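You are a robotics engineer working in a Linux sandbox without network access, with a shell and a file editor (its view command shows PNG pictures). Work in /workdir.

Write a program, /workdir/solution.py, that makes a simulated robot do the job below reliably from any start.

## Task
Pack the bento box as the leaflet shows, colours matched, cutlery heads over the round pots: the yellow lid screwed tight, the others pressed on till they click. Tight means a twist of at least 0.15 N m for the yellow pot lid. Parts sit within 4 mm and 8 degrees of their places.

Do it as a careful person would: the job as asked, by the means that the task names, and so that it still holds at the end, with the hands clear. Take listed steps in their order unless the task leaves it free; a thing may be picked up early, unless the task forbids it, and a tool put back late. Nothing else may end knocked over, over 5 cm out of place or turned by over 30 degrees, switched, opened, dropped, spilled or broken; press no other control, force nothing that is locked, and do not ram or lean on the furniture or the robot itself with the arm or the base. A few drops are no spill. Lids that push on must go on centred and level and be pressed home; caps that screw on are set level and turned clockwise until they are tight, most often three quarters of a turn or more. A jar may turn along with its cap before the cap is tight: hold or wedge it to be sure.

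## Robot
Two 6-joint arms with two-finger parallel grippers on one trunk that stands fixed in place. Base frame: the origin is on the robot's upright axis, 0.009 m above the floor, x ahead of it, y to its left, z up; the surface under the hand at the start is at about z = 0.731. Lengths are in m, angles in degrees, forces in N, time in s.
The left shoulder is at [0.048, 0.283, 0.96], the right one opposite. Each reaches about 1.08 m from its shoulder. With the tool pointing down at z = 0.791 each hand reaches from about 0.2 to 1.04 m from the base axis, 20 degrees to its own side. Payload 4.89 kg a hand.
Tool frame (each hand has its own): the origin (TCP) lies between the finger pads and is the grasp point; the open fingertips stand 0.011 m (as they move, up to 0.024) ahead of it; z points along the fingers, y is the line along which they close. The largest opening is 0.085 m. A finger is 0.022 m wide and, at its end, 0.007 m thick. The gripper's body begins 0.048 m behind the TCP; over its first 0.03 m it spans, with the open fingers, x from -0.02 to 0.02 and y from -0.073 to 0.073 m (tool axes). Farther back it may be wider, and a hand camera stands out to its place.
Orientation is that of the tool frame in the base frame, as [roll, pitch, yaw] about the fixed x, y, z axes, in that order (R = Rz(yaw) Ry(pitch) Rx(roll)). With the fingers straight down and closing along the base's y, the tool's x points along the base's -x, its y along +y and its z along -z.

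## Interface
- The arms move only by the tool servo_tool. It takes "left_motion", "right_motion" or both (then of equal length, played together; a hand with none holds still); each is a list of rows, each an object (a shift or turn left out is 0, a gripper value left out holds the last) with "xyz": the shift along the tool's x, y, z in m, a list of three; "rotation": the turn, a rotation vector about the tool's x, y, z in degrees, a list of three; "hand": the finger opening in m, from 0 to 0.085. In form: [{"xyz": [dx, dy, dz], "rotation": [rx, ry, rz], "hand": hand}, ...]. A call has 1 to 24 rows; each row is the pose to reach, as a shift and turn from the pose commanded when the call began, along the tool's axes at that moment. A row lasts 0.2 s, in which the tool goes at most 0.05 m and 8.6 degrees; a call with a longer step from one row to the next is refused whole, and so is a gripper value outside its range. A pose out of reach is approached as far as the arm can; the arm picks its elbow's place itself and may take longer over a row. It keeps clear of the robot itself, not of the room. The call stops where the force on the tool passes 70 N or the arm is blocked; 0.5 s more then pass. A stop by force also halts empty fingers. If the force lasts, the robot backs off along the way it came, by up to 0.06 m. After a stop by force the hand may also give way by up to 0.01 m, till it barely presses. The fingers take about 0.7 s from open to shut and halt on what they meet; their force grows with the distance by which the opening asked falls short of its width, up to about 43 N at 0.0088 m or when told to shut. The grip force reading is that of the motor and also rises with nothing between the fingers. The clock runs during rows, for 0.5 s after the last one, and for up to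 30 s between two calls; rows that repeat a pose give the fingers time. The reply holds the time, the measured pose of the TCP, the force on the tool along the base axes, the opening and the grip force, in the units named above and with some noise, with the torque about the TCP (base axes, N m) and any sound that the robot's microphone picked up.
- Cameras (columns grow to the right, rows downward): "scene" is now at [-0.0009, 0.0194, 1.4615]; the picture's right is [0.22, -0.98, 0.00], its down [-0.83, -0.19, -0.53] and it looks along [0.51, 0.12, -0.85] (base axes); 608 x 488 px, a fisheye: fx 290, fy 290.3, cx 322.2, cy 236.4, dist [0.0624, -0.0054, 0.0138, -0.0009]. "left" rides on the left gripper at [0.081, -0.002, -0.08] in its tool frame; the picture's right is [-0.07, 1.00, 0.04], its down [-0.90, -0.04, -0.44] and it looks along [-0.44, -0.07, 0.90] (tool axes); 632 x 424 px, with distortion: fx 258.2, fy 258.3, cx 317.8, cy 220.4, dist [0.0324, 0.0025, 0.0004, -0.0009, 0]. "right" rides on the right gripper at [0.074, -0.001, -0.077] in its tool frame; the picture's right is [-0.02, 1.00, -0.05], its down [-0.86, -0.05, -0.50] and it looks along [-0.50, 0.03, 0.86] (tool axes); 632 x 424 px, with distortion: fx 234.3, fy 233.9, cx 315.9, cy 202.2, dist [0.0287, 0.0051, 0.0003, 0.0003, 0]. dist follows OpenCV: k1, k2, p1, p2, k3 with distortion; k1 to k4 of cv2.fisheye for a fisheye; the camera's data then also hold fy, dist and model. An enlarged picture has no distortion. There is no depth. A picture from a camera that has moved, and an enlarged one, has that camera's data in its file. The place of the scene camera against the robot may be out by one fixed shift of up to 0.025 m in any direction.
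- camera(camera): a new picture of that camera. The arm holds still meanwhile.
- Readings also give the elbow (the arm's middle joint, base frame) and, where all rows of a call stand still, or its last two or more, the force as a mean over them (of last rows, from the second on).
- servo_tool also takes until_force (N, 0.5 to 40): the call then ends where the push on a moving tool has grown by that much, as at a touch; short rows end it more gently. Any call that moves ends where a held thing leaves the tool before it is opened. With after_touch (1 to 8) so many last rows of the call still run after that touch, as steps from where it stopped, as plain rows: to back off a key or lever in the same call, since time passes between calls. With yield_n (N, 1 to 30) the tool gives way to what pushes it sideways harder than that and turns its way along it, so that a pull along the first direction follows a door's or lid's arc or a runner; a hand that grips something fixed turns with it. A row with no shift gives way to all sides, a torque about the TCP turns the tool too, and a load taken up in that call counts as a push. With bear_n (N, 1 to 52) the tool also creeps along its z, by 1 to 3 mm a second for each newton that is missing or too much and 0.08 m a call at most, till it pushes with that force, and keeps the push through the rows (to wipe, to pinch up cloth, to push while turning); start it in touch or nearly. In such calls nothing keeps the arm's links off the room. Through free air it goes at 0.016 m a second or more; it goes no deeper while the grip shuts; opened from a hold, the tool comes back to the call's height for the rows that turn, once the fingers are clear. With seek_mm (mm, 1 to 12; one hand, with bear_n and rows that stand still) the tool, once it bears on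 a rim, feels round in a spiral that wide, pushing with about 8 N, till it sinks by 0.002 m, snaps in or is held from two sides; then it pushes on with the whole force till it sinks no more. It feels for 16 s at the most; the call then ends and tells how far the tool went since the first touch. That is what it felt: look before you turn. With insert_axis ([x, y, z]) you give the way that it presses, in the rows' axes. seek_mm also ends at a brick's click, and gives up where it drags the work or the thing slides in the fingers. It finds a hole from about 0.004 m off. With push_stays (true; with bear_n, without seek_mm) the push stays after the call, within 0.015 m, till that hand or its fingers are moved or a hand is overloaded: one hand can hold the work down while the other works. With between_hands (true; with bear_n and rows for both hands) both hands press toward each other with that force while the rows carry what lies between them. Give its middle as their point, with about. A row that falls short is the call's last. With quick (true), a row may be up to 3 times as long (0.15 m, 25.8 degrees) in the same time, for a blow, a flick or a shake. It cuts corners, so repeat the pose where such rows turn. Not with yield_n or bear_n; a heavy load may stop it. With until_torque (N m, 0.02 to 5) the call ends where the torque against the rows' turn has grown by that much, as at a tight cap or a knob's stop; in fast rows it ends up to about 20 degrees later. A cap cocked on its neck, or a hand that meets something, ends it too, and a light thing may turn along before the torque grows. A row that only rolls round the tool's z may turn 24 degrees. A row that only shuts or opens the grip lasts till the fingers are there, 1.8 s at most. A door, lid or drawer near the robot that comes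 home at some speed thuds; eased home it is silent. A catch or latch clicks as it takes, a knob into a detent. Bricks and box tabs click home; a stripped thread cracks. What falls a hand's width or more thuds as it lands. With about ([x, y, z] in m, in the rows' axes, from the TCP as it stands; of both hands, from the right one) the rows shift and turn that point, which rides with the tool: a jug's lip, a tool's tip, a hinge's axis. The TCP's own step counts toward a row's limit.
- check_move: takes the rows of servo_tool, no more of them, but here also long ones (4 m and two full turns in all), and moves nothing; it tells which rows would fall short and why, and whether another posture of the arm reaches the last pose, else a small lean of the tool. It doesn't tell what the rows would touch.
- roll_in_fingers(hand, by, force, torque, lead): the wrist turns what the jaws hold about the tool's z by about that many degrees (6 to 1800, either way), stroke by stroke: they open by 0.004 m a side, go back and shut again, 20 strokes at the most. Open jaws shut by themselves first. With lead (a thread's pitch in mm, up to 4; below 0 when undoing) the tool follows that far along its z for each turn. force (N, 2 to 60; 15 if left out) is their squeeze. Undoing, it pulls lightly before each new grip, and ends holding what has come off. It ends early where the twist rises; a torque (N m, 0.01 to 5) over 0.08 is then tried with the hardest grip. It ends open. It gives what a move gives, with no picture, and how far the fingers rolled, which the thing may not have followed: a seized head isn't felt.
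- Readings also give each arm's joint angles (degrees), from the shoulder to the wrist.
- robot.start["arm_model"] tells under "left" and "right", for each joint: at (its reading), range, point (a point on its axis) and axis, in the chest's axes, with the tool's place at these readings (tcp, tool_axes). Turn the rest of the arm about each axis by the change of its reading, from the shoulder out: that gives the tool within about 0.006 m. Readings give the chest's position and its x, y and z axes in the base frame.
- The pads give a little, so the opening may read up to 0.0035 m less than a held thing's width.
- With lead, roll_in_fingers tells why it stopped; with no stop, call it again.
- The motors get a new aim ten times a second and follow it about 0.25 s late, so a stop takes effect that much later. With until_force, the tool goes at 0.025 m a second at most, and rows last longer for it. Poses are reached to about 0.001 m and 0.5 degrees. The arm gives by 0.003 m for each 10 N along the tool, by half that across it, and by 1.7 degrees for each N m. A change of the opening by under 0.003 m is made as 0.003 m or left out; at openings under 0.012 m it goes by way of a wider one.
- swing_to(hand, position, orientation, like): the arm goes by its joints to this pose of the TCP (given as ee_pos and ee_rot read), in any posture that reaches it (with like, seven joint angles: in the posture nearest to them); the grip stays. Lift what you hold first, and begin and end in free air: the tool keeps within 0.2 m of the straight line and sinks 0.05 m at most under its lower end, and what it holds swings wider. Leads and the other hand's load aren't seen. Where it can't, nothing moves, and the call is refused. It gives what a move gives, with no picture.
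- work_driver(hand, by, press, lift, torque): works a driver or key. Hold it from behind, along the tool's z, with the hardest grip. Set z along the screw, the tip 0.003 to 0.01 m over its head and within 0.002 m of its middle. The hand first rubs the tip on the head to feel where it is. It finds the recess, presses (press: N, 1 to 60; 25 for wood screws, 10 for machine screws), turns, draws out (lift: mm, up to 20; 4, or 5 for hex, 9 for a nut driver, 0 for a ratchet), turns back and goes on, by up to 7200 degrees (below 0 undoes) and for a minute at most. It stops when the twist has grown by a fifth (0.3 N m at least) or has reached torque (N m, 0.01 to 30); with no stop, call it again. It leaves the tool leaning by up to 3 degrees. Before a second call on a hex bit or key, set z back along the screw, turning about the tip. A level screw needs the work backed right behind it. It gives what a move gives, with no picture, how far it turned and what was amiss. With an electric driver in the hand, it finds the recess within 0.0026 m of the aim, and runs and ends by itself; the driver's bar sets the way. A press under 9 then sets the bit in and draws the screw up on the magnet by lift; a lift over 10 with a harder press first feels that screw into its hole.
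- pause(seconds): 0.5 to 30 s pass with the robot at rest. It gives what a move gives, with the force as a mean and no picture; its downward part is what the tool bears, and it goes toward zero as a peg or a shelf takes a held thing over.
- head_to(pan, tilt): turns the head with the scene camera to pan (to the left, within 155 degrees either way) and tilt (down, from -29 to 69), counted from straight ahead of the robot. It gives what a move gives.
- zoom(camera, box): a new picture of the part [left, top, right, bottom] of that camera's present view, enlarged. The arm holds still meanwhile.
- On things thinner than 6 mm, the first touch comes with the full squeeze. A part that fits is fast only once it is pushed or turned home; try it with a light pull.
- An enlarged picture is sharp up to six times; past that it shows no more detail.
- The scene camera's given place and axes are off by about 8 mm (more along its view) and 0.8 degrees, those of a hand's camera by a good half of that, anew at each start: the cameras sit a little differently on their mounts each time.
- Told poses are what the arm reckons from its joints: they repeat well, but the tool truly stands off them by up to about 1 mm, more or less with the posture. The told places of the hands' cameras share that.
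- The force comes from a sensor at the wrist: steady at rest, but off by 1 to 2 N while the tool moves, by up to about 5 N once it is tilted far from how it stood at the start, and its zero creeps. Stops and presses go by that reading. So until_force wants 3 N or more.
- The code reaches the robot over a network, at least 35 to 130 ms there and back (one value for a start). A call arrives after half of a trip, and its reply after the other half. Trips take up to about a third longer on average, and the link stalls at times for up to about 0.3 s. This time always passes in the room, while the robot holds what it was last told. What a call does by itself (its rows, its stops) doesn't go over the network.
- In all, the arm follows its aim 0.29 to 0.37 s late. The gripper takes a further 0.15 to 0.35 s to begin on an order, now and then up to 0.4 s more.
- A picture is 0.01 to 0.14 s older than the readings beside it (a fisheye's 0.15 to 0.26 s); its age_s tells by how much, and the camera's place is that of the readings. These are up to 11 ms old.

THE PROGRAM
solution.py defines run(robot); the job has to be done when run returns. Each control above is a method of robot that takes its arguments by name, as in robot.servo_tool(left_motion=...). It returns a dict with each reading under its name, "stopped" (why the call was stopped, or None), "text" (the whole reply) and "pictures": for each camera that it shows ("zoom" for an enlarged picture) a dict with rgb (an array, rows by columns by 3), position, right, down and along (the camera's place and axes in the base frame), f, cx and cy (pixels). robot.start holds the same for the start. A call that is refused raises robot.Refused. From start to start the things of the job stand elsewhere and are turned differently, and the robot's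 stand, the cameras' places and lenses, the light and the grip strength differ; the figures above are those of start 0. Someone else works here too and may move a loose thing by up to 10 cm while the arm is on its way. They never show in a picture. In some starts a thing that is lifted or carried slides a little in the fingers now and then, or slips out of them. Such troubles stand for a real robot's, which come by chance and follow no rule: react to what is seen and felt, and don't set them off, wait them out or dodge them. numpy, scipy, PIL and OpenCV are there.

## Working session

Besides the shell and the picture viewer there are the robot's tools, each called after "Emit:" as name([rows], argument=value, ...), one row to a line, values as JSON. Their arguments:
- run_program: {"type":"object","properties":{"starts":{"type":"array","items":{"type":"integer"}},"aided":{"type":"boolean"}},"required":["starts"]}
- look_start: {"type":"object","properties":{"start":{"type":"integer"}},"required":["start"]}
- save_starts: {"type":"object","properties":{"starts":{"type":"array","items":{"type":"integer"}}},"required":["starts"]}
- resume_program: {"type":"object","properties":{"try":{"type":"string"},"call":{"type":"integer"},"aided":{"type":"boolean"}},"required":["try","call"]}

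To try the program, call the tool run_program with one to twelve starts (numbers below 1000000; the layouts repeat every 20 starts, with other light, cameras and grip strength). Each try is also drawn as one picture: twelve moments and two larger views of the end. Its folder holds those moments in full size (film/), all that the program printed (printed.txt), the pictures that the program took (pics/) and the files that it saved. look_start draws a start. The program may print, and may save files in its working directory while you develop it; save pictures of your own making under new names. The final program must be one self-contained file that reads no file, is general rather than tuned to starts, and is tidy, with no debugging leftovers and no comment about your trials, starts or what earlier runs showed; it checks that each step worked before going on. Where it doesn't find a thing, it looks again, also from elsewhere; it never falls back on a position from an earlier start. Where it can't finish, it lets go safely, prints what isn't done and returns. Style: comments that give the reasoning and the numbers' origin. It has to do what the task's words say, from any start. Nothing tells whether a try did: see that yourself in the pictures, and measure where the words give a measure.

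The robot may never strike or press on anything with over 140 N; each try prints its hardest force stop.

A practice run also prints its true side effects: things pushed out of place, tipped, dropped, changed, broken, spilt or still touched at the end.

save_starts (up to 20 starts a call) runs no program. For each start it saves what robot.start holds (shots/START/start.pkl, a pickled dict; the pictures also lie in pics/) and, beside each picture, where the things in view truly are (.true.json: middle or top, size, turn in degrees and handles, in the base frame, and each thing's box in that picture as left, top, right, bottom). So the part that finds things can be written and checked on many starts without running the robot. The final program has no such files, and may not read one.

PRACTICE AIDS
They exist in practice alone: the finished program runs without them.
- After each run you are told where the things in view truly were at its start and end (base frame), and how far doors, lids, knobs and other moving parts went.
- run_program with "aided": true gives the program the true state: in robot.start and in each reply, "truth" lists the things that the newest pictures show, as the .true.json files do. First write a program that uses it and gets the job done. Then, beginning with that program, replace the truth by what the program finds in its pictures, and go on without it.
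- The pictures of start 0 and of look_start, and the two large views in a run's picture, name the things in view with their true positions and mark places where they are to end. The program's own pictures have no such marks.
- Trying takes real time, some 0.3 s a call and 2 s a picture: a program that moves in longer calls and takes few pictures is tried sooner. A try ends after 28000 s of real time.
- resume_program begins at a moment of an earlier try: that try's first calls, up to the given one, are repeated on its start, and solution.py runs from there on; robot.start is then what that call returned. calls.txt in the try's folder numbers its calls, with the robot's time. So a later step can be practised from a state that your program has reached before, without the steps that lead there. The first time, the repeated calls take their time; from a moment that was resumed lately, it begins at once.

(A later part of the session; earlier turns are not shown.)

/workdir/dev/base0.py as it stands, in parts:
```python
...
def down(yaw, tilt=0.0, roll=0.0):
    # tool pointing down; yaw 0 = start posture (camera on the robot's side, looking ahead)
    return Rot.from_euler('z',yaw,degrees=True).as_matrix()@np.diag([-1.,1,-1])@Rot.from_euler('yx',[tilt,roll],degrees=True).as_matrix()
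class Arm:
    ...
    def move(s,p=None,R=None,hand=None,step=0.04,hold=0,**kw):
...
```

View /workdir/tmp/a.png

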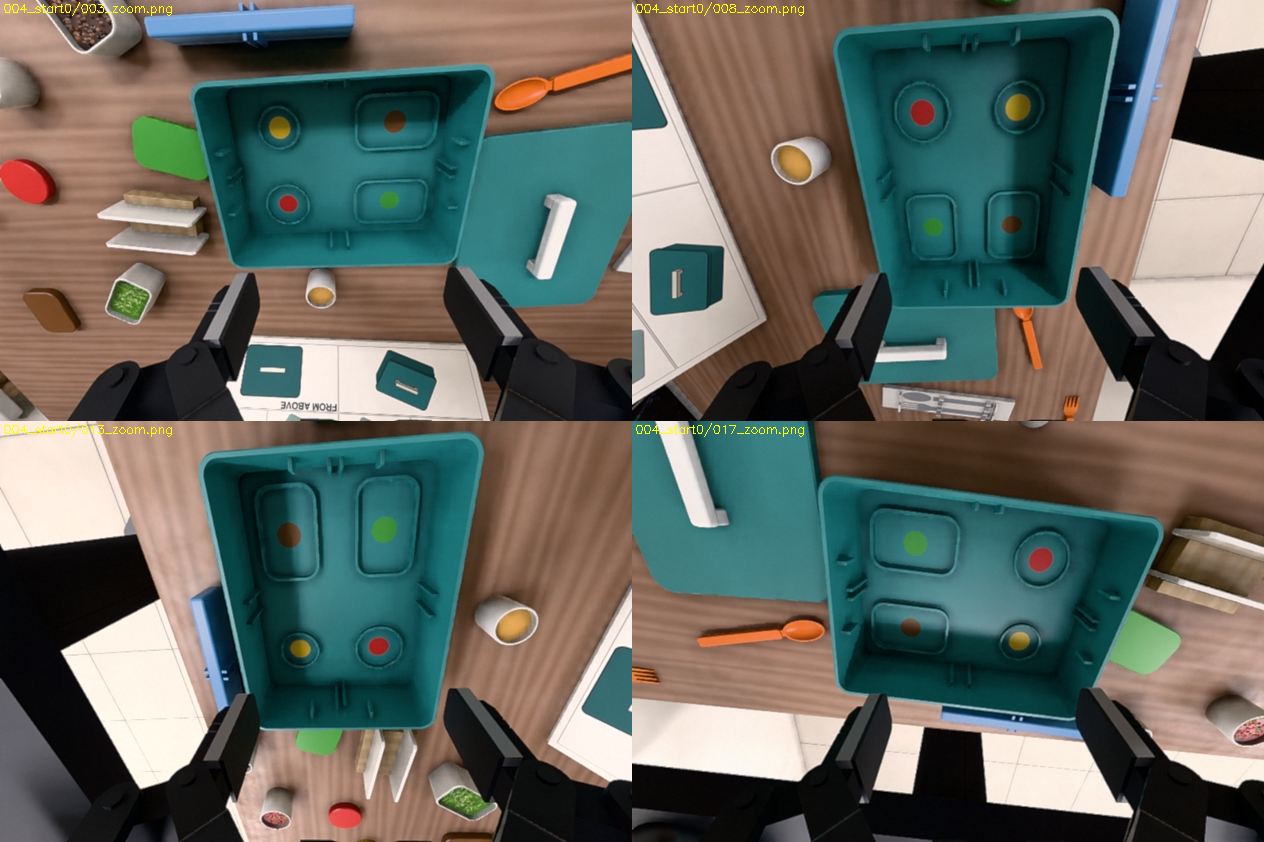

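View /workdir/tmp/b.png

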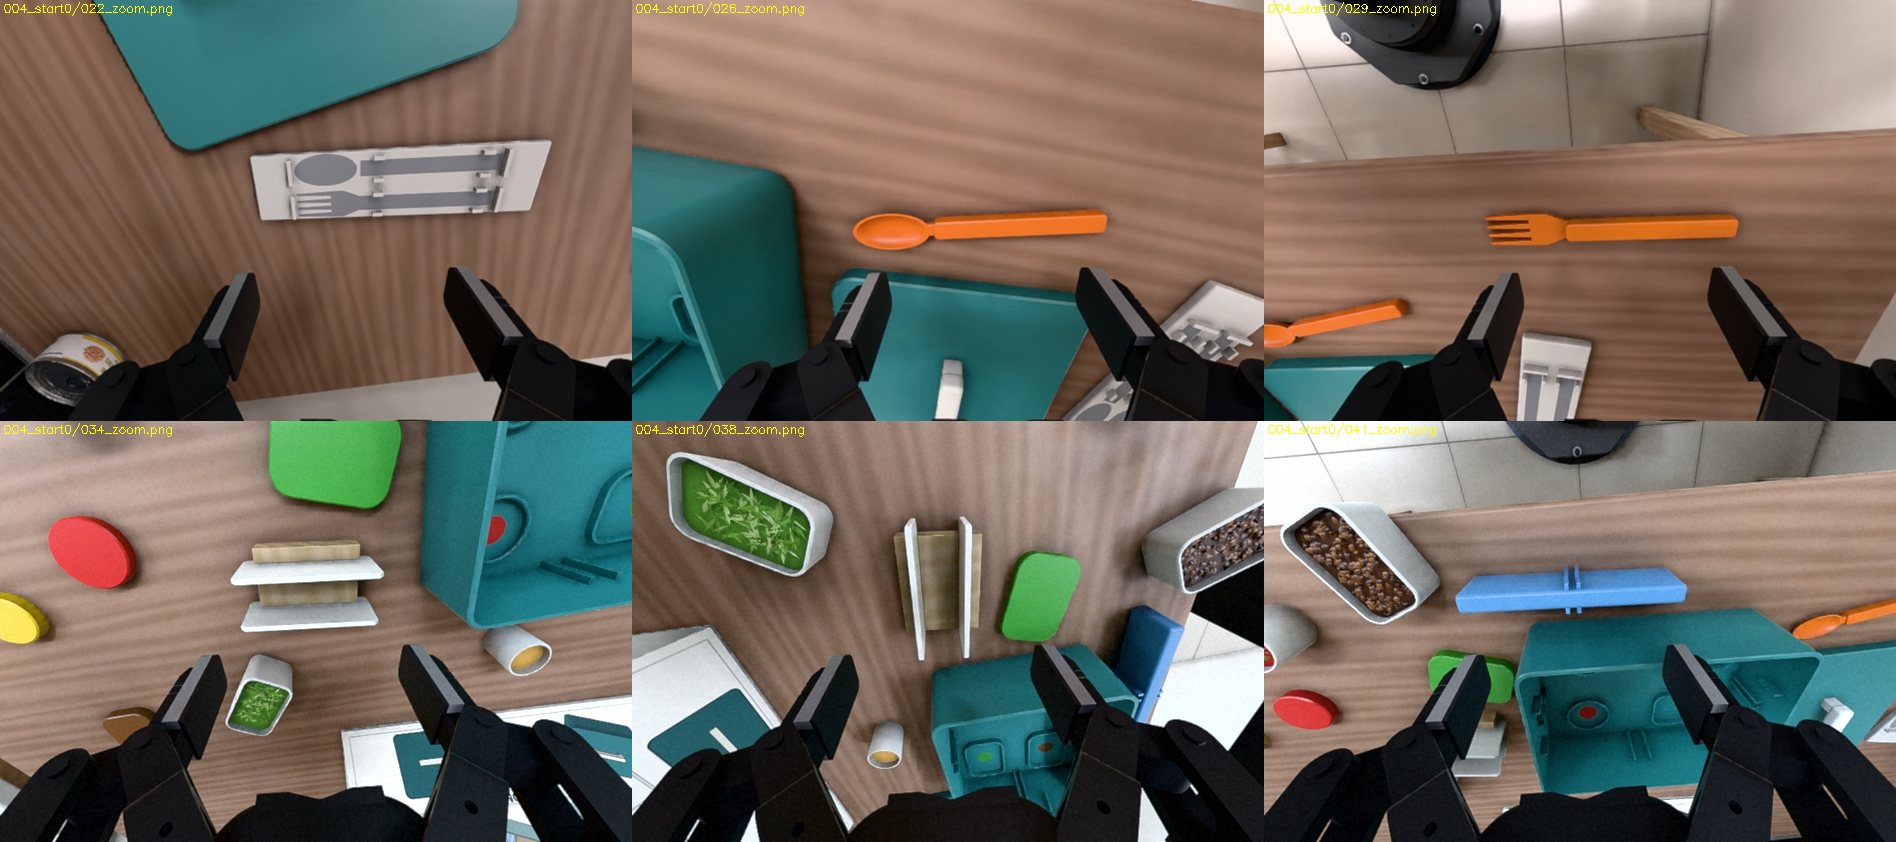

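```bash
cd /workdir; cat >> dev/base0.py <<'E'
def cam_mount(robot,side):
    s=robot.start; c=s['pictures'][side]
    Rt=Rot.from_euler('xyz',s[side+'_ee_rot'],degrees=True).as_matrix(); pt=np.array(s[side+'_ee_pos'])
    return Rt.T@(c['position']-pt), Rt.T@np.c_[c['right'],c['down'],c['along']], c
def zoom_at(a,pt,rad):
    import cv2
    t,Rc,c=cam_mount(a.robot,a.side)
    C=a.pos+a.rot@t; Rw=a.rot@Rc
    q=Rw.T@(np.array(pt)-C)
    uv=cv2.projectPoints(q[None],np.zeros(3),np.zeros(3),np.array([[c['f'],0,c['cx']],[0,c['fy'],c['cy']],[0,0,1.]]),np.array(c['dist'],float))[0].ravel()
    h=c['f']*rad/q[2]; w=h*1.5
    b=[int(max(0,uv[0]-w)),int(max(0,uv[1]-h)),int(min(632,uv[0]+w)),int(min(424,uv[1]+h))]
    r=a.robot.zoom(camera=a.side,box=b)
    p=dict(r['pictures']['zoom']); p.update(side=a.side,tcp=a.pos.copy(),rot=a.rot.copy(),box=b,truth=r.get('truth'),w=a.w)
    return p
E
cat dev/base0.py > solution.py; cat >> solution.py <<'E'
def run(robot):
    L=Arm(robot,'left'); R=Arm(robot,'right')
    log=[]
    T={}
    for t in robot.start['truth']: T.setdefault(t['name'],t)
    def loc(name,x,y,z):
        t=T[name]; a=np.radians(t['yaw']); return np.array([t['centre'][0]+x*np.cos(a)-y*np.sin(a),t['centre'][1]+x*np.sin(a)+y*np.cos(a),0.7315+z])
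    def shot(a,tag,pt,rad):
        try:
            p=zoom_at(a,pt,rad); p['tag']=tag; log.append(p)
        except robot.Refused as e: print(tag,e)
    def go(a,pt,z,yaw,fwd=0.04,tilt=0):
        cur=Rot.from_matrix(a.R@np.diag([-1.,1,-1])).as_euler('zyx',degrees=True)[0]
        p=np.array([pt[0]+fwd*np.cos(np.radians(yaw)),pt[1]+fwd*np.sin(np.radians(yaw)),z])
        if abs(cur-yaw)>170: a.move((a.p+p)/2,down((cur+yaw)/2))
        a.move(p,down(yaw,tilt),hold=1)
    B='bento box'; c=loc(B,0,0,0)
    for a,yaws in ((L,(90,0,-90,-175)),(R,(90,0,-90,-175))):
        for yaw in yaws:
            go(a,c,0.89,yaw,0.05); shot(a,'box',loc(B,0,0,0.05),0.14); shot(a,'dots',c,0.09)
            if a is L:
                for n,q in dict(xp=(0.113,0,0.03),xm=(-0.113,0,0.03),yp=(0,0.085,0.03),ym=(0,-0.085,0.03)).items(): shot(a,'rib'+n,loc(B,*q),0.04)
        for tilt in (-25,25):
            go(a,c,0.90,0,0.05+0.2*np.radians(-tilt)*-1*1,tilt); shot(a,'box',loc(B,0,0,0.05),0.14); shot(a,'dots',c,0.09)
        go(a,c,0.98,0,0.0); shot(a,'box',loc(B,0,0,0.05),0.14); shot(a,'dots',c,0.09)
        if a is L:
            for n,rad,z in (('bento lid',0.13,0.88),('cutlery rest',0.1,0.83),('travel spoon',0.07,0.83),('travel fork',0.07,0.83)):
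                for yaw in (90,0,-90,-160):
                    go(a,loc(n,0,0,0),z,yaw,0.02); shot(a,n,loc(n,0,0,0.01),rad)
                    if n=='cutlery rest':
                        for x in (-0.075,0.02,0.075): shot(a,n+' z',loc(n,x,0,0.01),0.036)
                    if n=='bento lid': shot(a,n+' z',loc(n,0,0,0.025),0.045)
            a.move([0.45,0.45,1.0],down(0))
    a=R
    for n,rad in (('ice pack',0.08),('divider',0.06),('lettuce tub',0.05),('mince tub',0.05),('salsa pot',0.04),('dressing pot',0.04),('green tub lid',0.05),('brown tub lid',0.05),('red pot lid',0.035),('yellow pot lid',0.035)):
        for yaw in (90,0,-90)[::1 if len(n)%2 else -1]:
            go(a,loc(n,0,0,0),0.84,yaw,0.02); shot(a,n,loc(n,0,0,0.02 if 'lid' not in n else 0.005),rad)
            if n=='ice pack': shot(a,n+' z',loc(n,0,0,0.03),0.025)
    # the right gripper seen from the left hand, at several openings
    R.move([0.5,-0.1,1.0],down(90)); L.move([0.5,0.15,1.03],down(-90,-40))
    for w in (0.085,0.06,0.04,0.02,0.0):
        R.move(hand=w,hold=3); shot(L,'grip%.3f'%w,R.pos+[0,0,0.05],0.09); log[-1]['other']=(R.pos,R.rot,R.w); shot(R,'own%.3f'%w,R.pos,0.05)
    shot(L,'gripall',R.pos+[0,0,0.08],0.15); log[-1]['other']=(R.pos,R.rot,R.w)
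    R.move([0.5,-0.1,1.0],down(0)); shot(L,'gripside',R.pos+[0,0,0.08],0.12); log[-1]['other']=(R.pos,R.rot,R.w)
    pickle.dump(log,open('log.pkl','wb'))
E
```

```text
(no output)
```

Emit:
run_program(starts=[0], aided=true)

```text
start 0: the program ran to its end; ended at 270 s after 199 calls; force stops 1, the hardest at 89 N; side effects: none; picture: runs/005_start0/film.png
truly, at the start (base frame, m): bento box middle [0.504, 0.025, 0.769], turned -91.0 degrees; ice pack middle [0.371, -0.044, 0.754], turned 178.0 degrees; divider middle [0.541, -0.193, 0.76], turned 81.0 degrees; divider middle [0.578, -0.199, 0.76], turned 81.0 degrees; lettuce tub middle [0.671, -0.272, 0.751], turned 143.0 degrees; mince tub middle [0.34, -0.192, 0.751], turned -157.0 degrees; salsa pot middle [0.396, -0.312, 0.751], turned -88.0 degrees; dressing pot middle [0.668, -0.004, 0.751], turned 33.0 degrees; travel fork middle [0.345, 0.497, 0.736], turned -89.0 degrees; travel spoon middle [0.428, 0.261, 0.736], turned -77.0 degrees; cutlery rest middle [0.558, 0.434, 0.739], turned -11.0 degrees; green tub lid middle [0.474, -0.16, 0.737], turned -109.0 degrees; brown tub lid middle [0.717, -0.443, 0.737], turned 179.0 degrees; red pot lid middle [0.502, -0.358, 0.737], turned -173.0 degrees; yellow pot lid middle [0.54, -0.463, 0.737], turned -97.0 degrees; bento lid middle [0.598, 0.269, 0.75], turned 3.0 degrees
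truly, at the end (base frame, m): bento box middle [0.504, 0.025, 0.769], turned -91.0 degrees; ice pack middle [0.371, -0.044, 0.754], turned 178.0 degrees; divider middle [0.541, -0.193, 0.76], turned 81.0 degrees; divider middle [0.578, -0.199, 0.76], turned 81.0 degrees; lettuce tub middle [0.671, -0.272, 0.751], turned 143.0 degrees; mince tub middle [0.34, -0.192, 0.751], turned -157.0 degrees; salsa pot middle [0.396, -0.312, 0.751], turned -88.0 degrees; dressing pot middle [0.668, -0.004, 0.751], turned 33.0 degrees; travel fork middle [0.345, 0.497, 0.736], turned -89.0 degrees; travel spoon middle [0.428, 0.261, 0.736], turned -77.0 degrees; cutlery rest middle [0.558, 0.434, 0.739], turned -11.0 degrees; green tub lid middle [0.474, -0.16, 0.737], turned -109.0 degrees; brown tub lid middle [0.717, -0.443, 0.737], turned 179.0 degrees; red pot lid middle [0.502, -0.358, 0.737], turned -173.0 degrees; yellow pot lid middle [0.54, -0.463, 0.737], turned -97.0 degrees; bento lid middle [0.598, 0.269, 0.75], turned 3.0 degrees
ribxp -12 is not a number from 0 to 424
ribxm -9 is not a number from 0 to 424
divider -35 is not a number from 0 to 424
lettuce tub -826 is not a number from 0 to 424
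mince tub -13 is not a number from 0 to 424
salsa pot -415 is not a number from 0 to 424
salsa pot -18 is not a number from 0 to 632
brown tub lid 658 is not a number from 0 to 632
brown tub lid -8696 is not a number from 0 to 632
STOP stopped in row 6 (right hand): the force on the tool passed its limit at 89 N (the readings are from after the stop); the commanded pose is now the measured one
brown tub lid -1884 is not a number from 0 to 632
```

View /workdir/runs/005_start0/film.png

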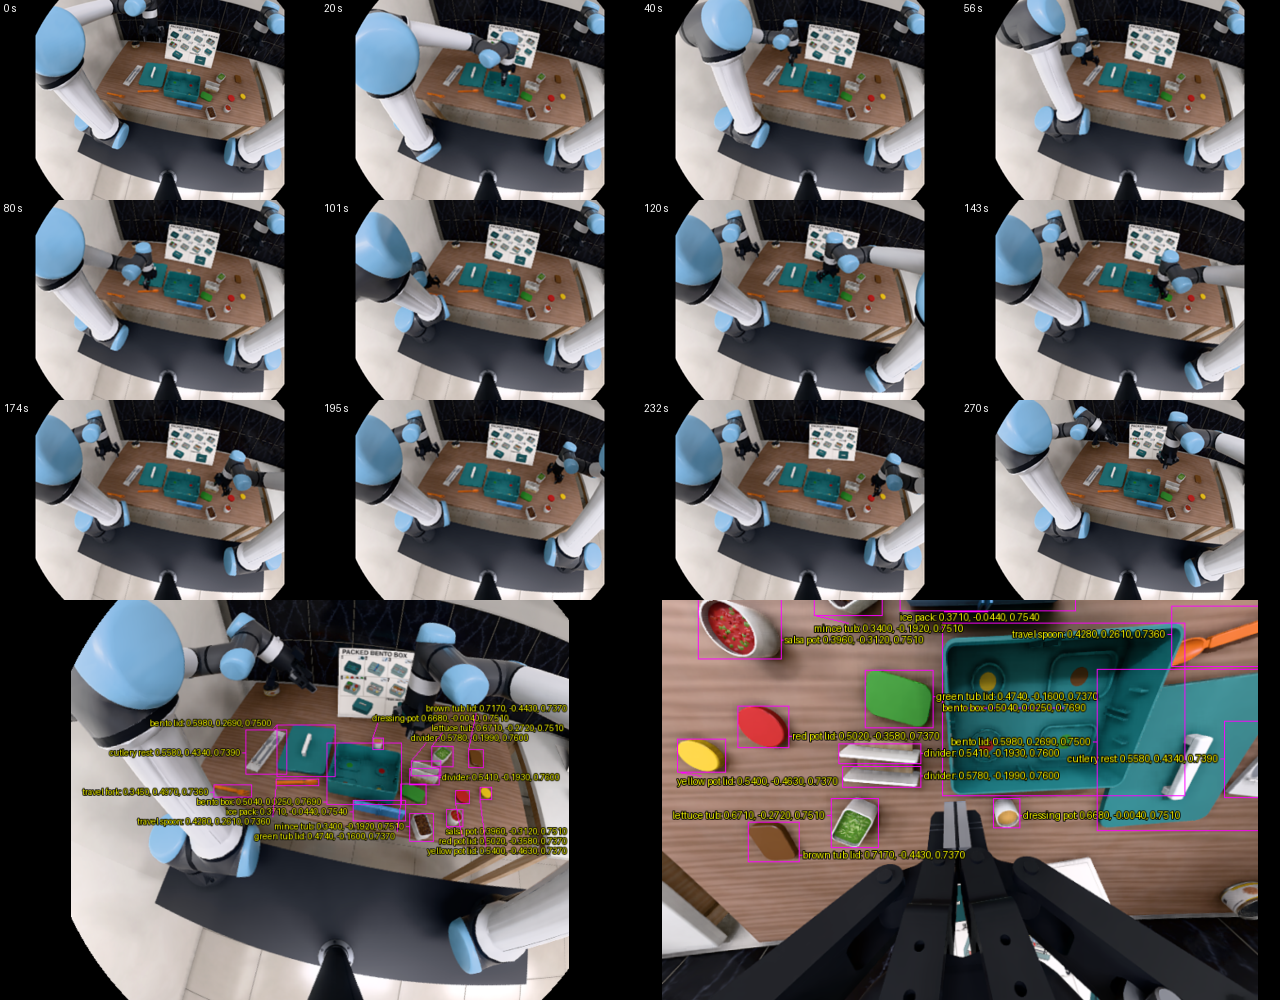

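```bash
cd /workdir; python3 - <<'E'
import pickle,numpy as np
from scipy.spatial.transform import Rotation as Rot
L=pickle.load(open('runs/005_start0/log.pkl','rb'))
for i,p in enumerate(L):
    if i and np.allclose(p['tcp'],L[i-1]['tcp']): print('  +',i,p['tag'],end=''); continue
    print('\n',i,p['tag'],p['side'][0],p['tcp'].round(3),Rot.from_matrix(p['rot']@np.diag([-1.,1,-1])).as_euler('zyx',degrees=True).round(),p['f'],end='')
E
```

```text
 0 box l [0.503 0.075 0.89 ] [90.  0.  0.] 285.0  + 1 dots  + 2 ribxm  + 3 ribyp  + 4 ribym
 5 box l [0.554 0.025 0.89 ] [0. 0. 0.] 285.5  + 6 dots  + 7 ribxp  + 8 ribxm  + 9 ribyp  + 10 ribym
 11 box l [ 0.504 -0.025  0.89 ] [-90.   0.   0.] 286.0  + 12 dots  + 13 ribxp  + 14 ribyp  + 15 ribym
 16 box l [0.454 0.021 0.89 ] [-175.   -0.   -0.] 285.5  + 17 dots  + 18 ribxp  + 19 ribxm  + 20 ribyp  + 21 ribym
 22 box l [0.466 0.025 0.9  ] [ -0. -25.   0.] 320.6  + 23 dots
 24 box l [0.641 0.025 0.9  ] [-0. 25.  0.] 345.1  + 25 dots
 26 box l [0.504 0.025 0.98 ] [-0.  0.  0.] 431.2  + 27 dots
 28 bento lid l [0.598 0.289 0.88 ] [90.  0.  0.] 364.4  + 29 bento lid z
 30 bento lid l [0.618 0.269 0.88 ] [-0.  0.  0.] 364.4  + 31 bento lid z
 32 bento lid l [0.598 0.249 0.88 ] [-90.  -0.   0.] 364.4  + 33 bento lid z
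 34 bento lid l [0.58  0.262 0.88 ] [-160.   -0.    0.] 364.4  + 35 bento lid z
 36 cutlery rest l [0.558 0.454 0.83 ] [90.  0. -0.] 377.0  + 37 cutlery rest z  + 38 cutlery rest z  + 39 cutlery rest z
 40 cutlery rest l [0.578 0.434 0.83 ] [-0.  0.  0.] 377.0  + 41 cutlery rest z  + 42 cutlery rest z  + 43 cutlery rest z
 44 cutlery rest l [0.558 0.415 0.83 ] [-90.  -0.   0.] 377.0  + 45 cutlery rest z  + 46 cutlery rest z  + 47 cutlery rest z
 48 cutlery rest l [0.54  0.425 0.83 ] [-158.   -0.    0.] 377.0  + 49 cutlery rest z  + 50 cutlery rest z  + 51 cutlery rest z
 52 travel spoon l [0.432 0.276 0.829] [92.  0. -0.] 539.3
 53 travel spoon l [0.453 0.257 0.83 ] [1. 0. 0.] 526.9
 54 travel spoon l [0.433 0.237 0.83 ] [-89.   0.   0.] 529.2
 55 travel spoon l [0.414 0.249 0.83 ] [-159.    0.    0.] 539.0
 56 travel fork l [0.344 0.51  0.831] [91.  0.  0.] 544.3
 57 travel fork l [0.364 0.491 0.831] [1. 0. 0.] 534.3
 58 travel fork l [0.344 0.471 0.83 ] [-89.  -0.   0.] 526.9
 59 travel fork l [0.333 0.478 0.83 ] [-135.   -0.    1.] 536.9
 60 box r [0.504 0.075 0.89 ] [90.  0.  0.] 272.4  + 61 dots
 62 box r [0.554 0.025 0.89 ] [-0.  0.  0.] 273.1  + 63 dots
 64 box r [ 0.504 -0.025  0.89 ] [-90.   0.   0.] 272.4  + 65 dots
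 66 box r [0.473 0.003 0.89 ] [-143.    0.    0.] 280.6  + 67 dots
 68 box r [0.481 0.013 0.9  ] [ 35. -21.  14.] 300.8  + 69 dots
 70 box r [0.63  0.105 0.899] [ 35.  21. -14.] 322.6  + 71 dots
 72 box r [0.513 0.032 0.98 ] [32. -0.  0.] 410.8  + 73 dots
 74 ice pack r [ 0.448 -0.113  0.84 ] [-58.  -0.   0.] 353.6  + 75 ice pack z
 76 ice pack r [ 0.454 -0.085  0.84 ] [32.  0.  0.] 435.7  + 77 ice pack z
 78 ice pack r [ 0.427 -0.079  0.839] [122.   0.   0.] 557.5  + 79 ice pack z
 80 divider r [ 0.65  -0.115  0.839] [122.   0.   0.] 636.6
 81 divider r [ 0.671 -0.149  0.839] [-58.   0.   0.] 564.1
 82 lettuce tub r [ 0.801 -0.114  0.839] [122.   0.   0.] 720.4
 83 lettuce tub r [ 0.823 -0.147  0.838] [-58.   0.   0.] 790.7
 84 mince tub r [ 0.479 -0.222  0.839] [122.   0.   0.] 991.5
 85 mince tub r [ 0.506 -0.227  0.839] [32.  0.  0.] 682.9
 86 salsa pot r [ 0.59  -0.293  0.839] [122.   0.   0.] 1213.2
 87 dressing pot r [0.678 0.078 0.839] [-58.   0.   0.] 1112.0
 88 dressing pot r [0.684 0.106 0.84 ] [32.  0.  0.] 752.5
 89 dressing pot r [0.656 0.113 0.84 ] [122.   0.   0.] 698.8
 90 green tub lid r [ 0.575 -0.123  0.839] [122.   0.   0.] 874.3
 91 green tub lid r [ 0.602 -0.129  0.839] [32. -0.  0.] 568.1
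 92 green tub lid r [ 0.596 -0.157  0.839] [-58.  -0.   0.] 671.6
 93 red pot lid r [ 0.502 -0.327  0.837] [89. -0. -1.] 1060.8
 94 red pot lid r [ 0.521 -0.347  0.837] [-1. -0. -1.] 1089.7
 95 red pot lid r [ 0.501 -0.367  0.838] [-91.  -0.  -1.] 1123.5
 96 yellow pot lid r [ 0.536 -0.472  0.84 ] [-91.  -0.  -1.] 1133.0
 97 yellow pot lid r [ 0.557 -0.453  0.84 ] [-1. -0. -1.] 1108.6
 98 yellow pot lid r [ 0.538 -0.432  0.839] [89. -0. -1.] 1076.1
 99 grip0.085 l [0.634 0.241 1.026] [-70. -15. -36.] 794.1
 100 own0.085 r [ 0.505 -0.086  0.993] [89. -0. -1.] 443.7
 101 grip0.060 l [0.634 0.241 1.026] [-70. -15. -36.] 794.1
 102 own0.060 r [ 0.505 -0.086  0.993] [89. -0. -1.] 443.7
 103 grip0.040 l [0.634 0.241 1.026] [-70. -15. -36.] 794.1
 104 own0.040 r [ 0.505 -0.086  0.993] [89. -0. -1.] 443.7
 105 grip0.020 l [0.634 0.241 1.026] [-70. -15. -36.] 794.1
 106 own0.020 r [ 0.505 -0.086  0.993] [89. -0. -1.] 443.7
 107 grip0.000 l [0.634 0.241 1.026] [-70. -15. -36.] 794.1
 108 own0.000 r [ 0.505 -0.086  0.993] [89. -0. -1.] 443.7
 109 gripall l [0.634 0.241 1.026] [-70. -15. -36.] 548.9  + 110 gripside
```

```bash
cd /workdir; cat > dev/show.py <<'E'
import pickle,sys,cv2,numpy as np
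def montage(ims,cols,labels=None,sc=1.0):
    ims=[cv2.resize(i,None,fx=sc,fy=sc,interpolation=cv2.INTER_AREA if sc<1 else cv2.INTER_CUBIC) if sc!=1 else i for i in ims]
    h=max(i.shape[0] for i in ims); w=max(i.shape[1] for i in ims)
    rows=(len(ims)+cols-1)//cols
    M=np.zeros((rows*h,cols*w,3),np.uint8)
    for k,i in enumerate(ims):
        r,c=divmod(k,cols); M[r*h:r*h+i.shape[0],c*w:c*w+i.shape[1]]=i
        if labels: cv2.putText(M,str(labels[k]),(c*w+3,r*h+14),0,0.5,(0,0,0),3); cv2.putText(M,str(labels[k]),(c*w+3,r*h+14),0,0.5,(255,255,0),1)
    return M
def save(f,im): cv2.imwrite(f,np.ascontiguousarray(im[...,::-1]))
if __name__=='__main__':
    L=pickle.load(open(sys.argv[1],'rb')); ids=[int(a) for a in sys.argv[4:]]
    save(sys.argv[2],montage([L[i]['rgb'] for i in ids],int(sys.argv[3]),[f"{i} {L[i]['tag']}" for i in ids]))
E
python3 dev/show.py runs/005_start0/log.pkl tmp/a.png 3 1 2 3 7 8 9 10 13 18; python3 dev/show.py runs/005_start0/log.pkl tmp/b.png 3 29 31 37 38 39 41 43 45 47
```

```text
(no output)
```

View /workdir/tmp/a.png

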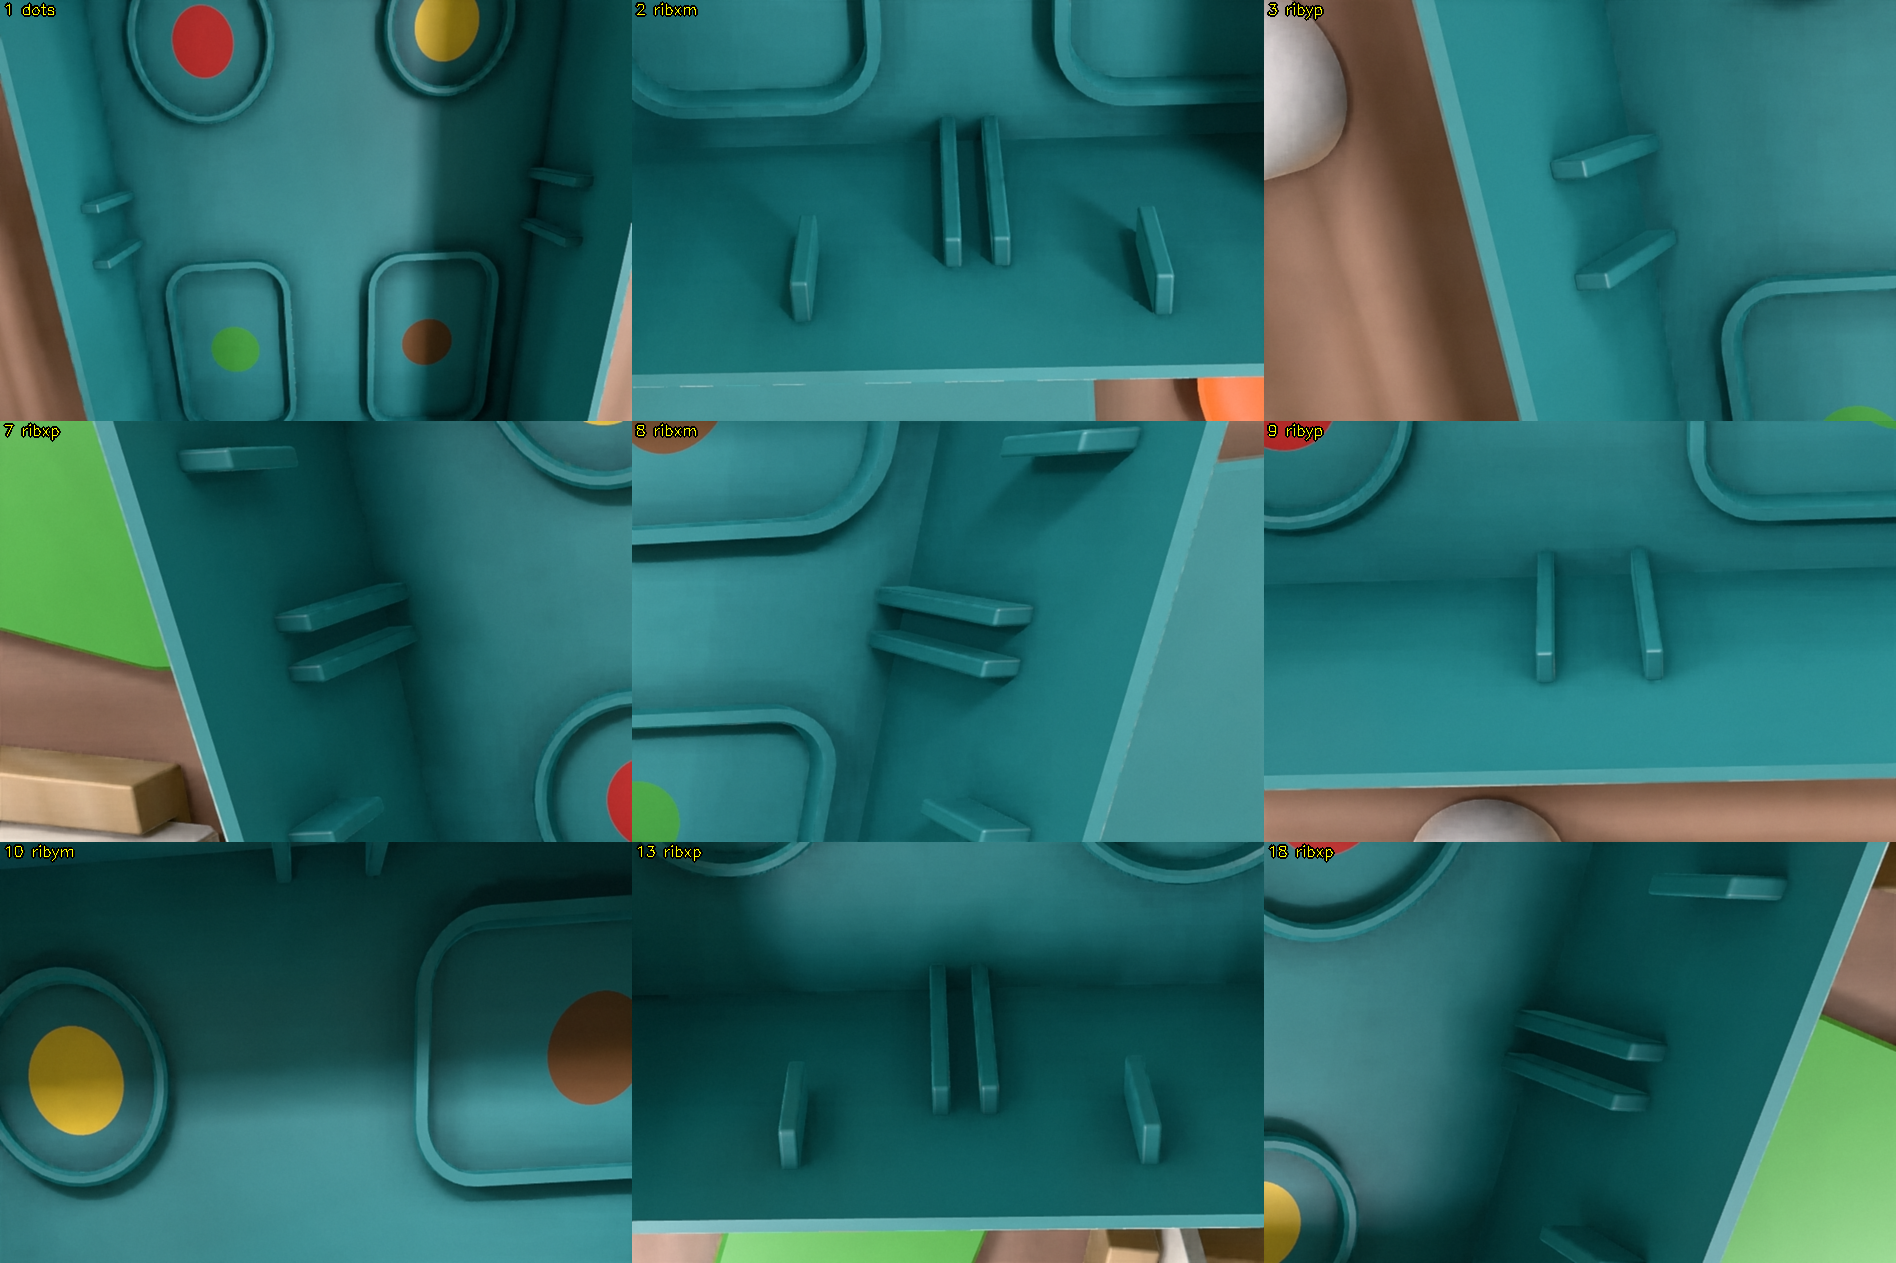

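View /workdir/tmp/b.png

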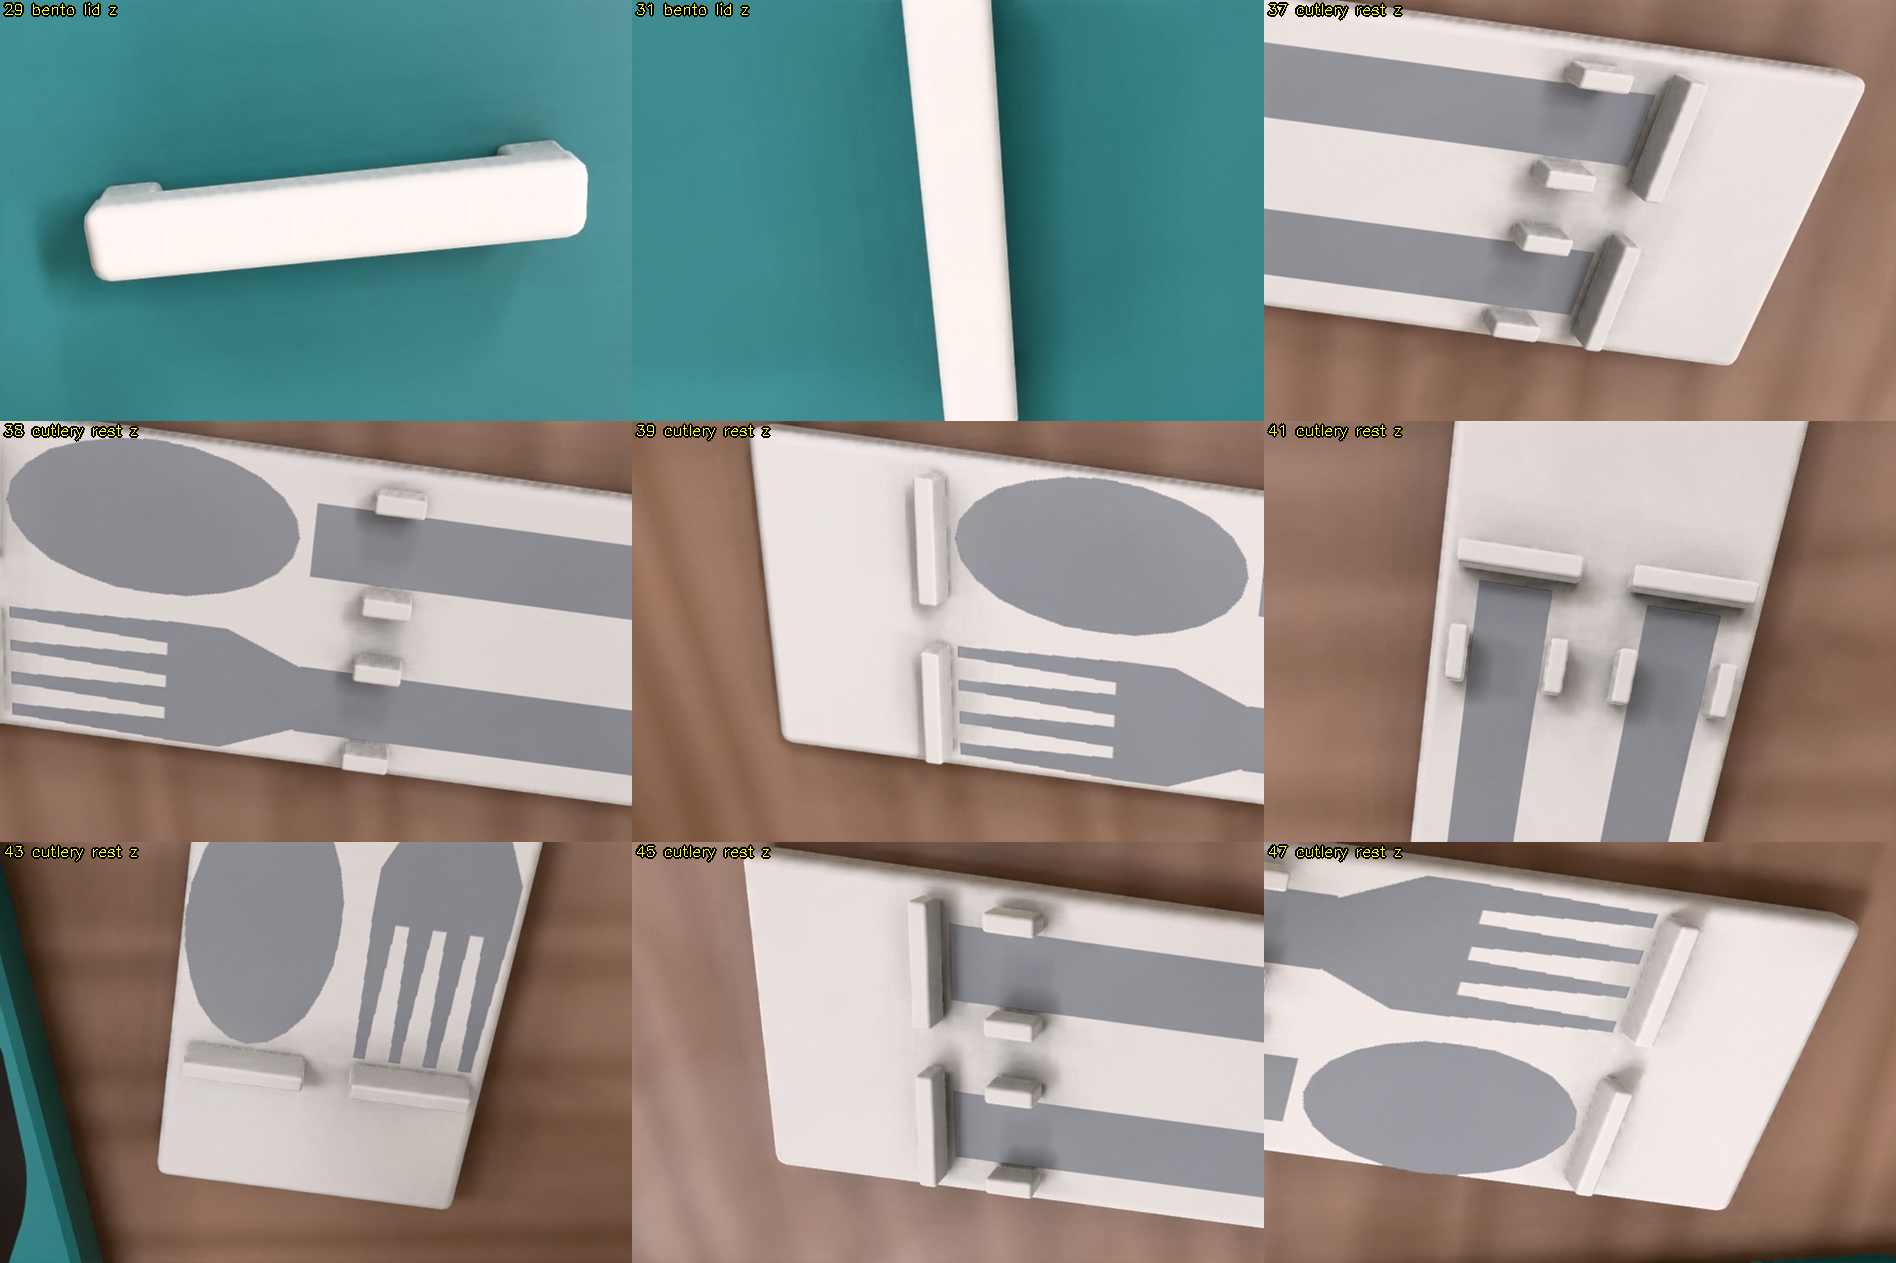

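```bash
cd /workdir; python3 dev/show.py runs/005_start0/log.pkl tmp/a.png 3 99 101 105 109 110 102 52 56 97
```

```text
(no output)
```

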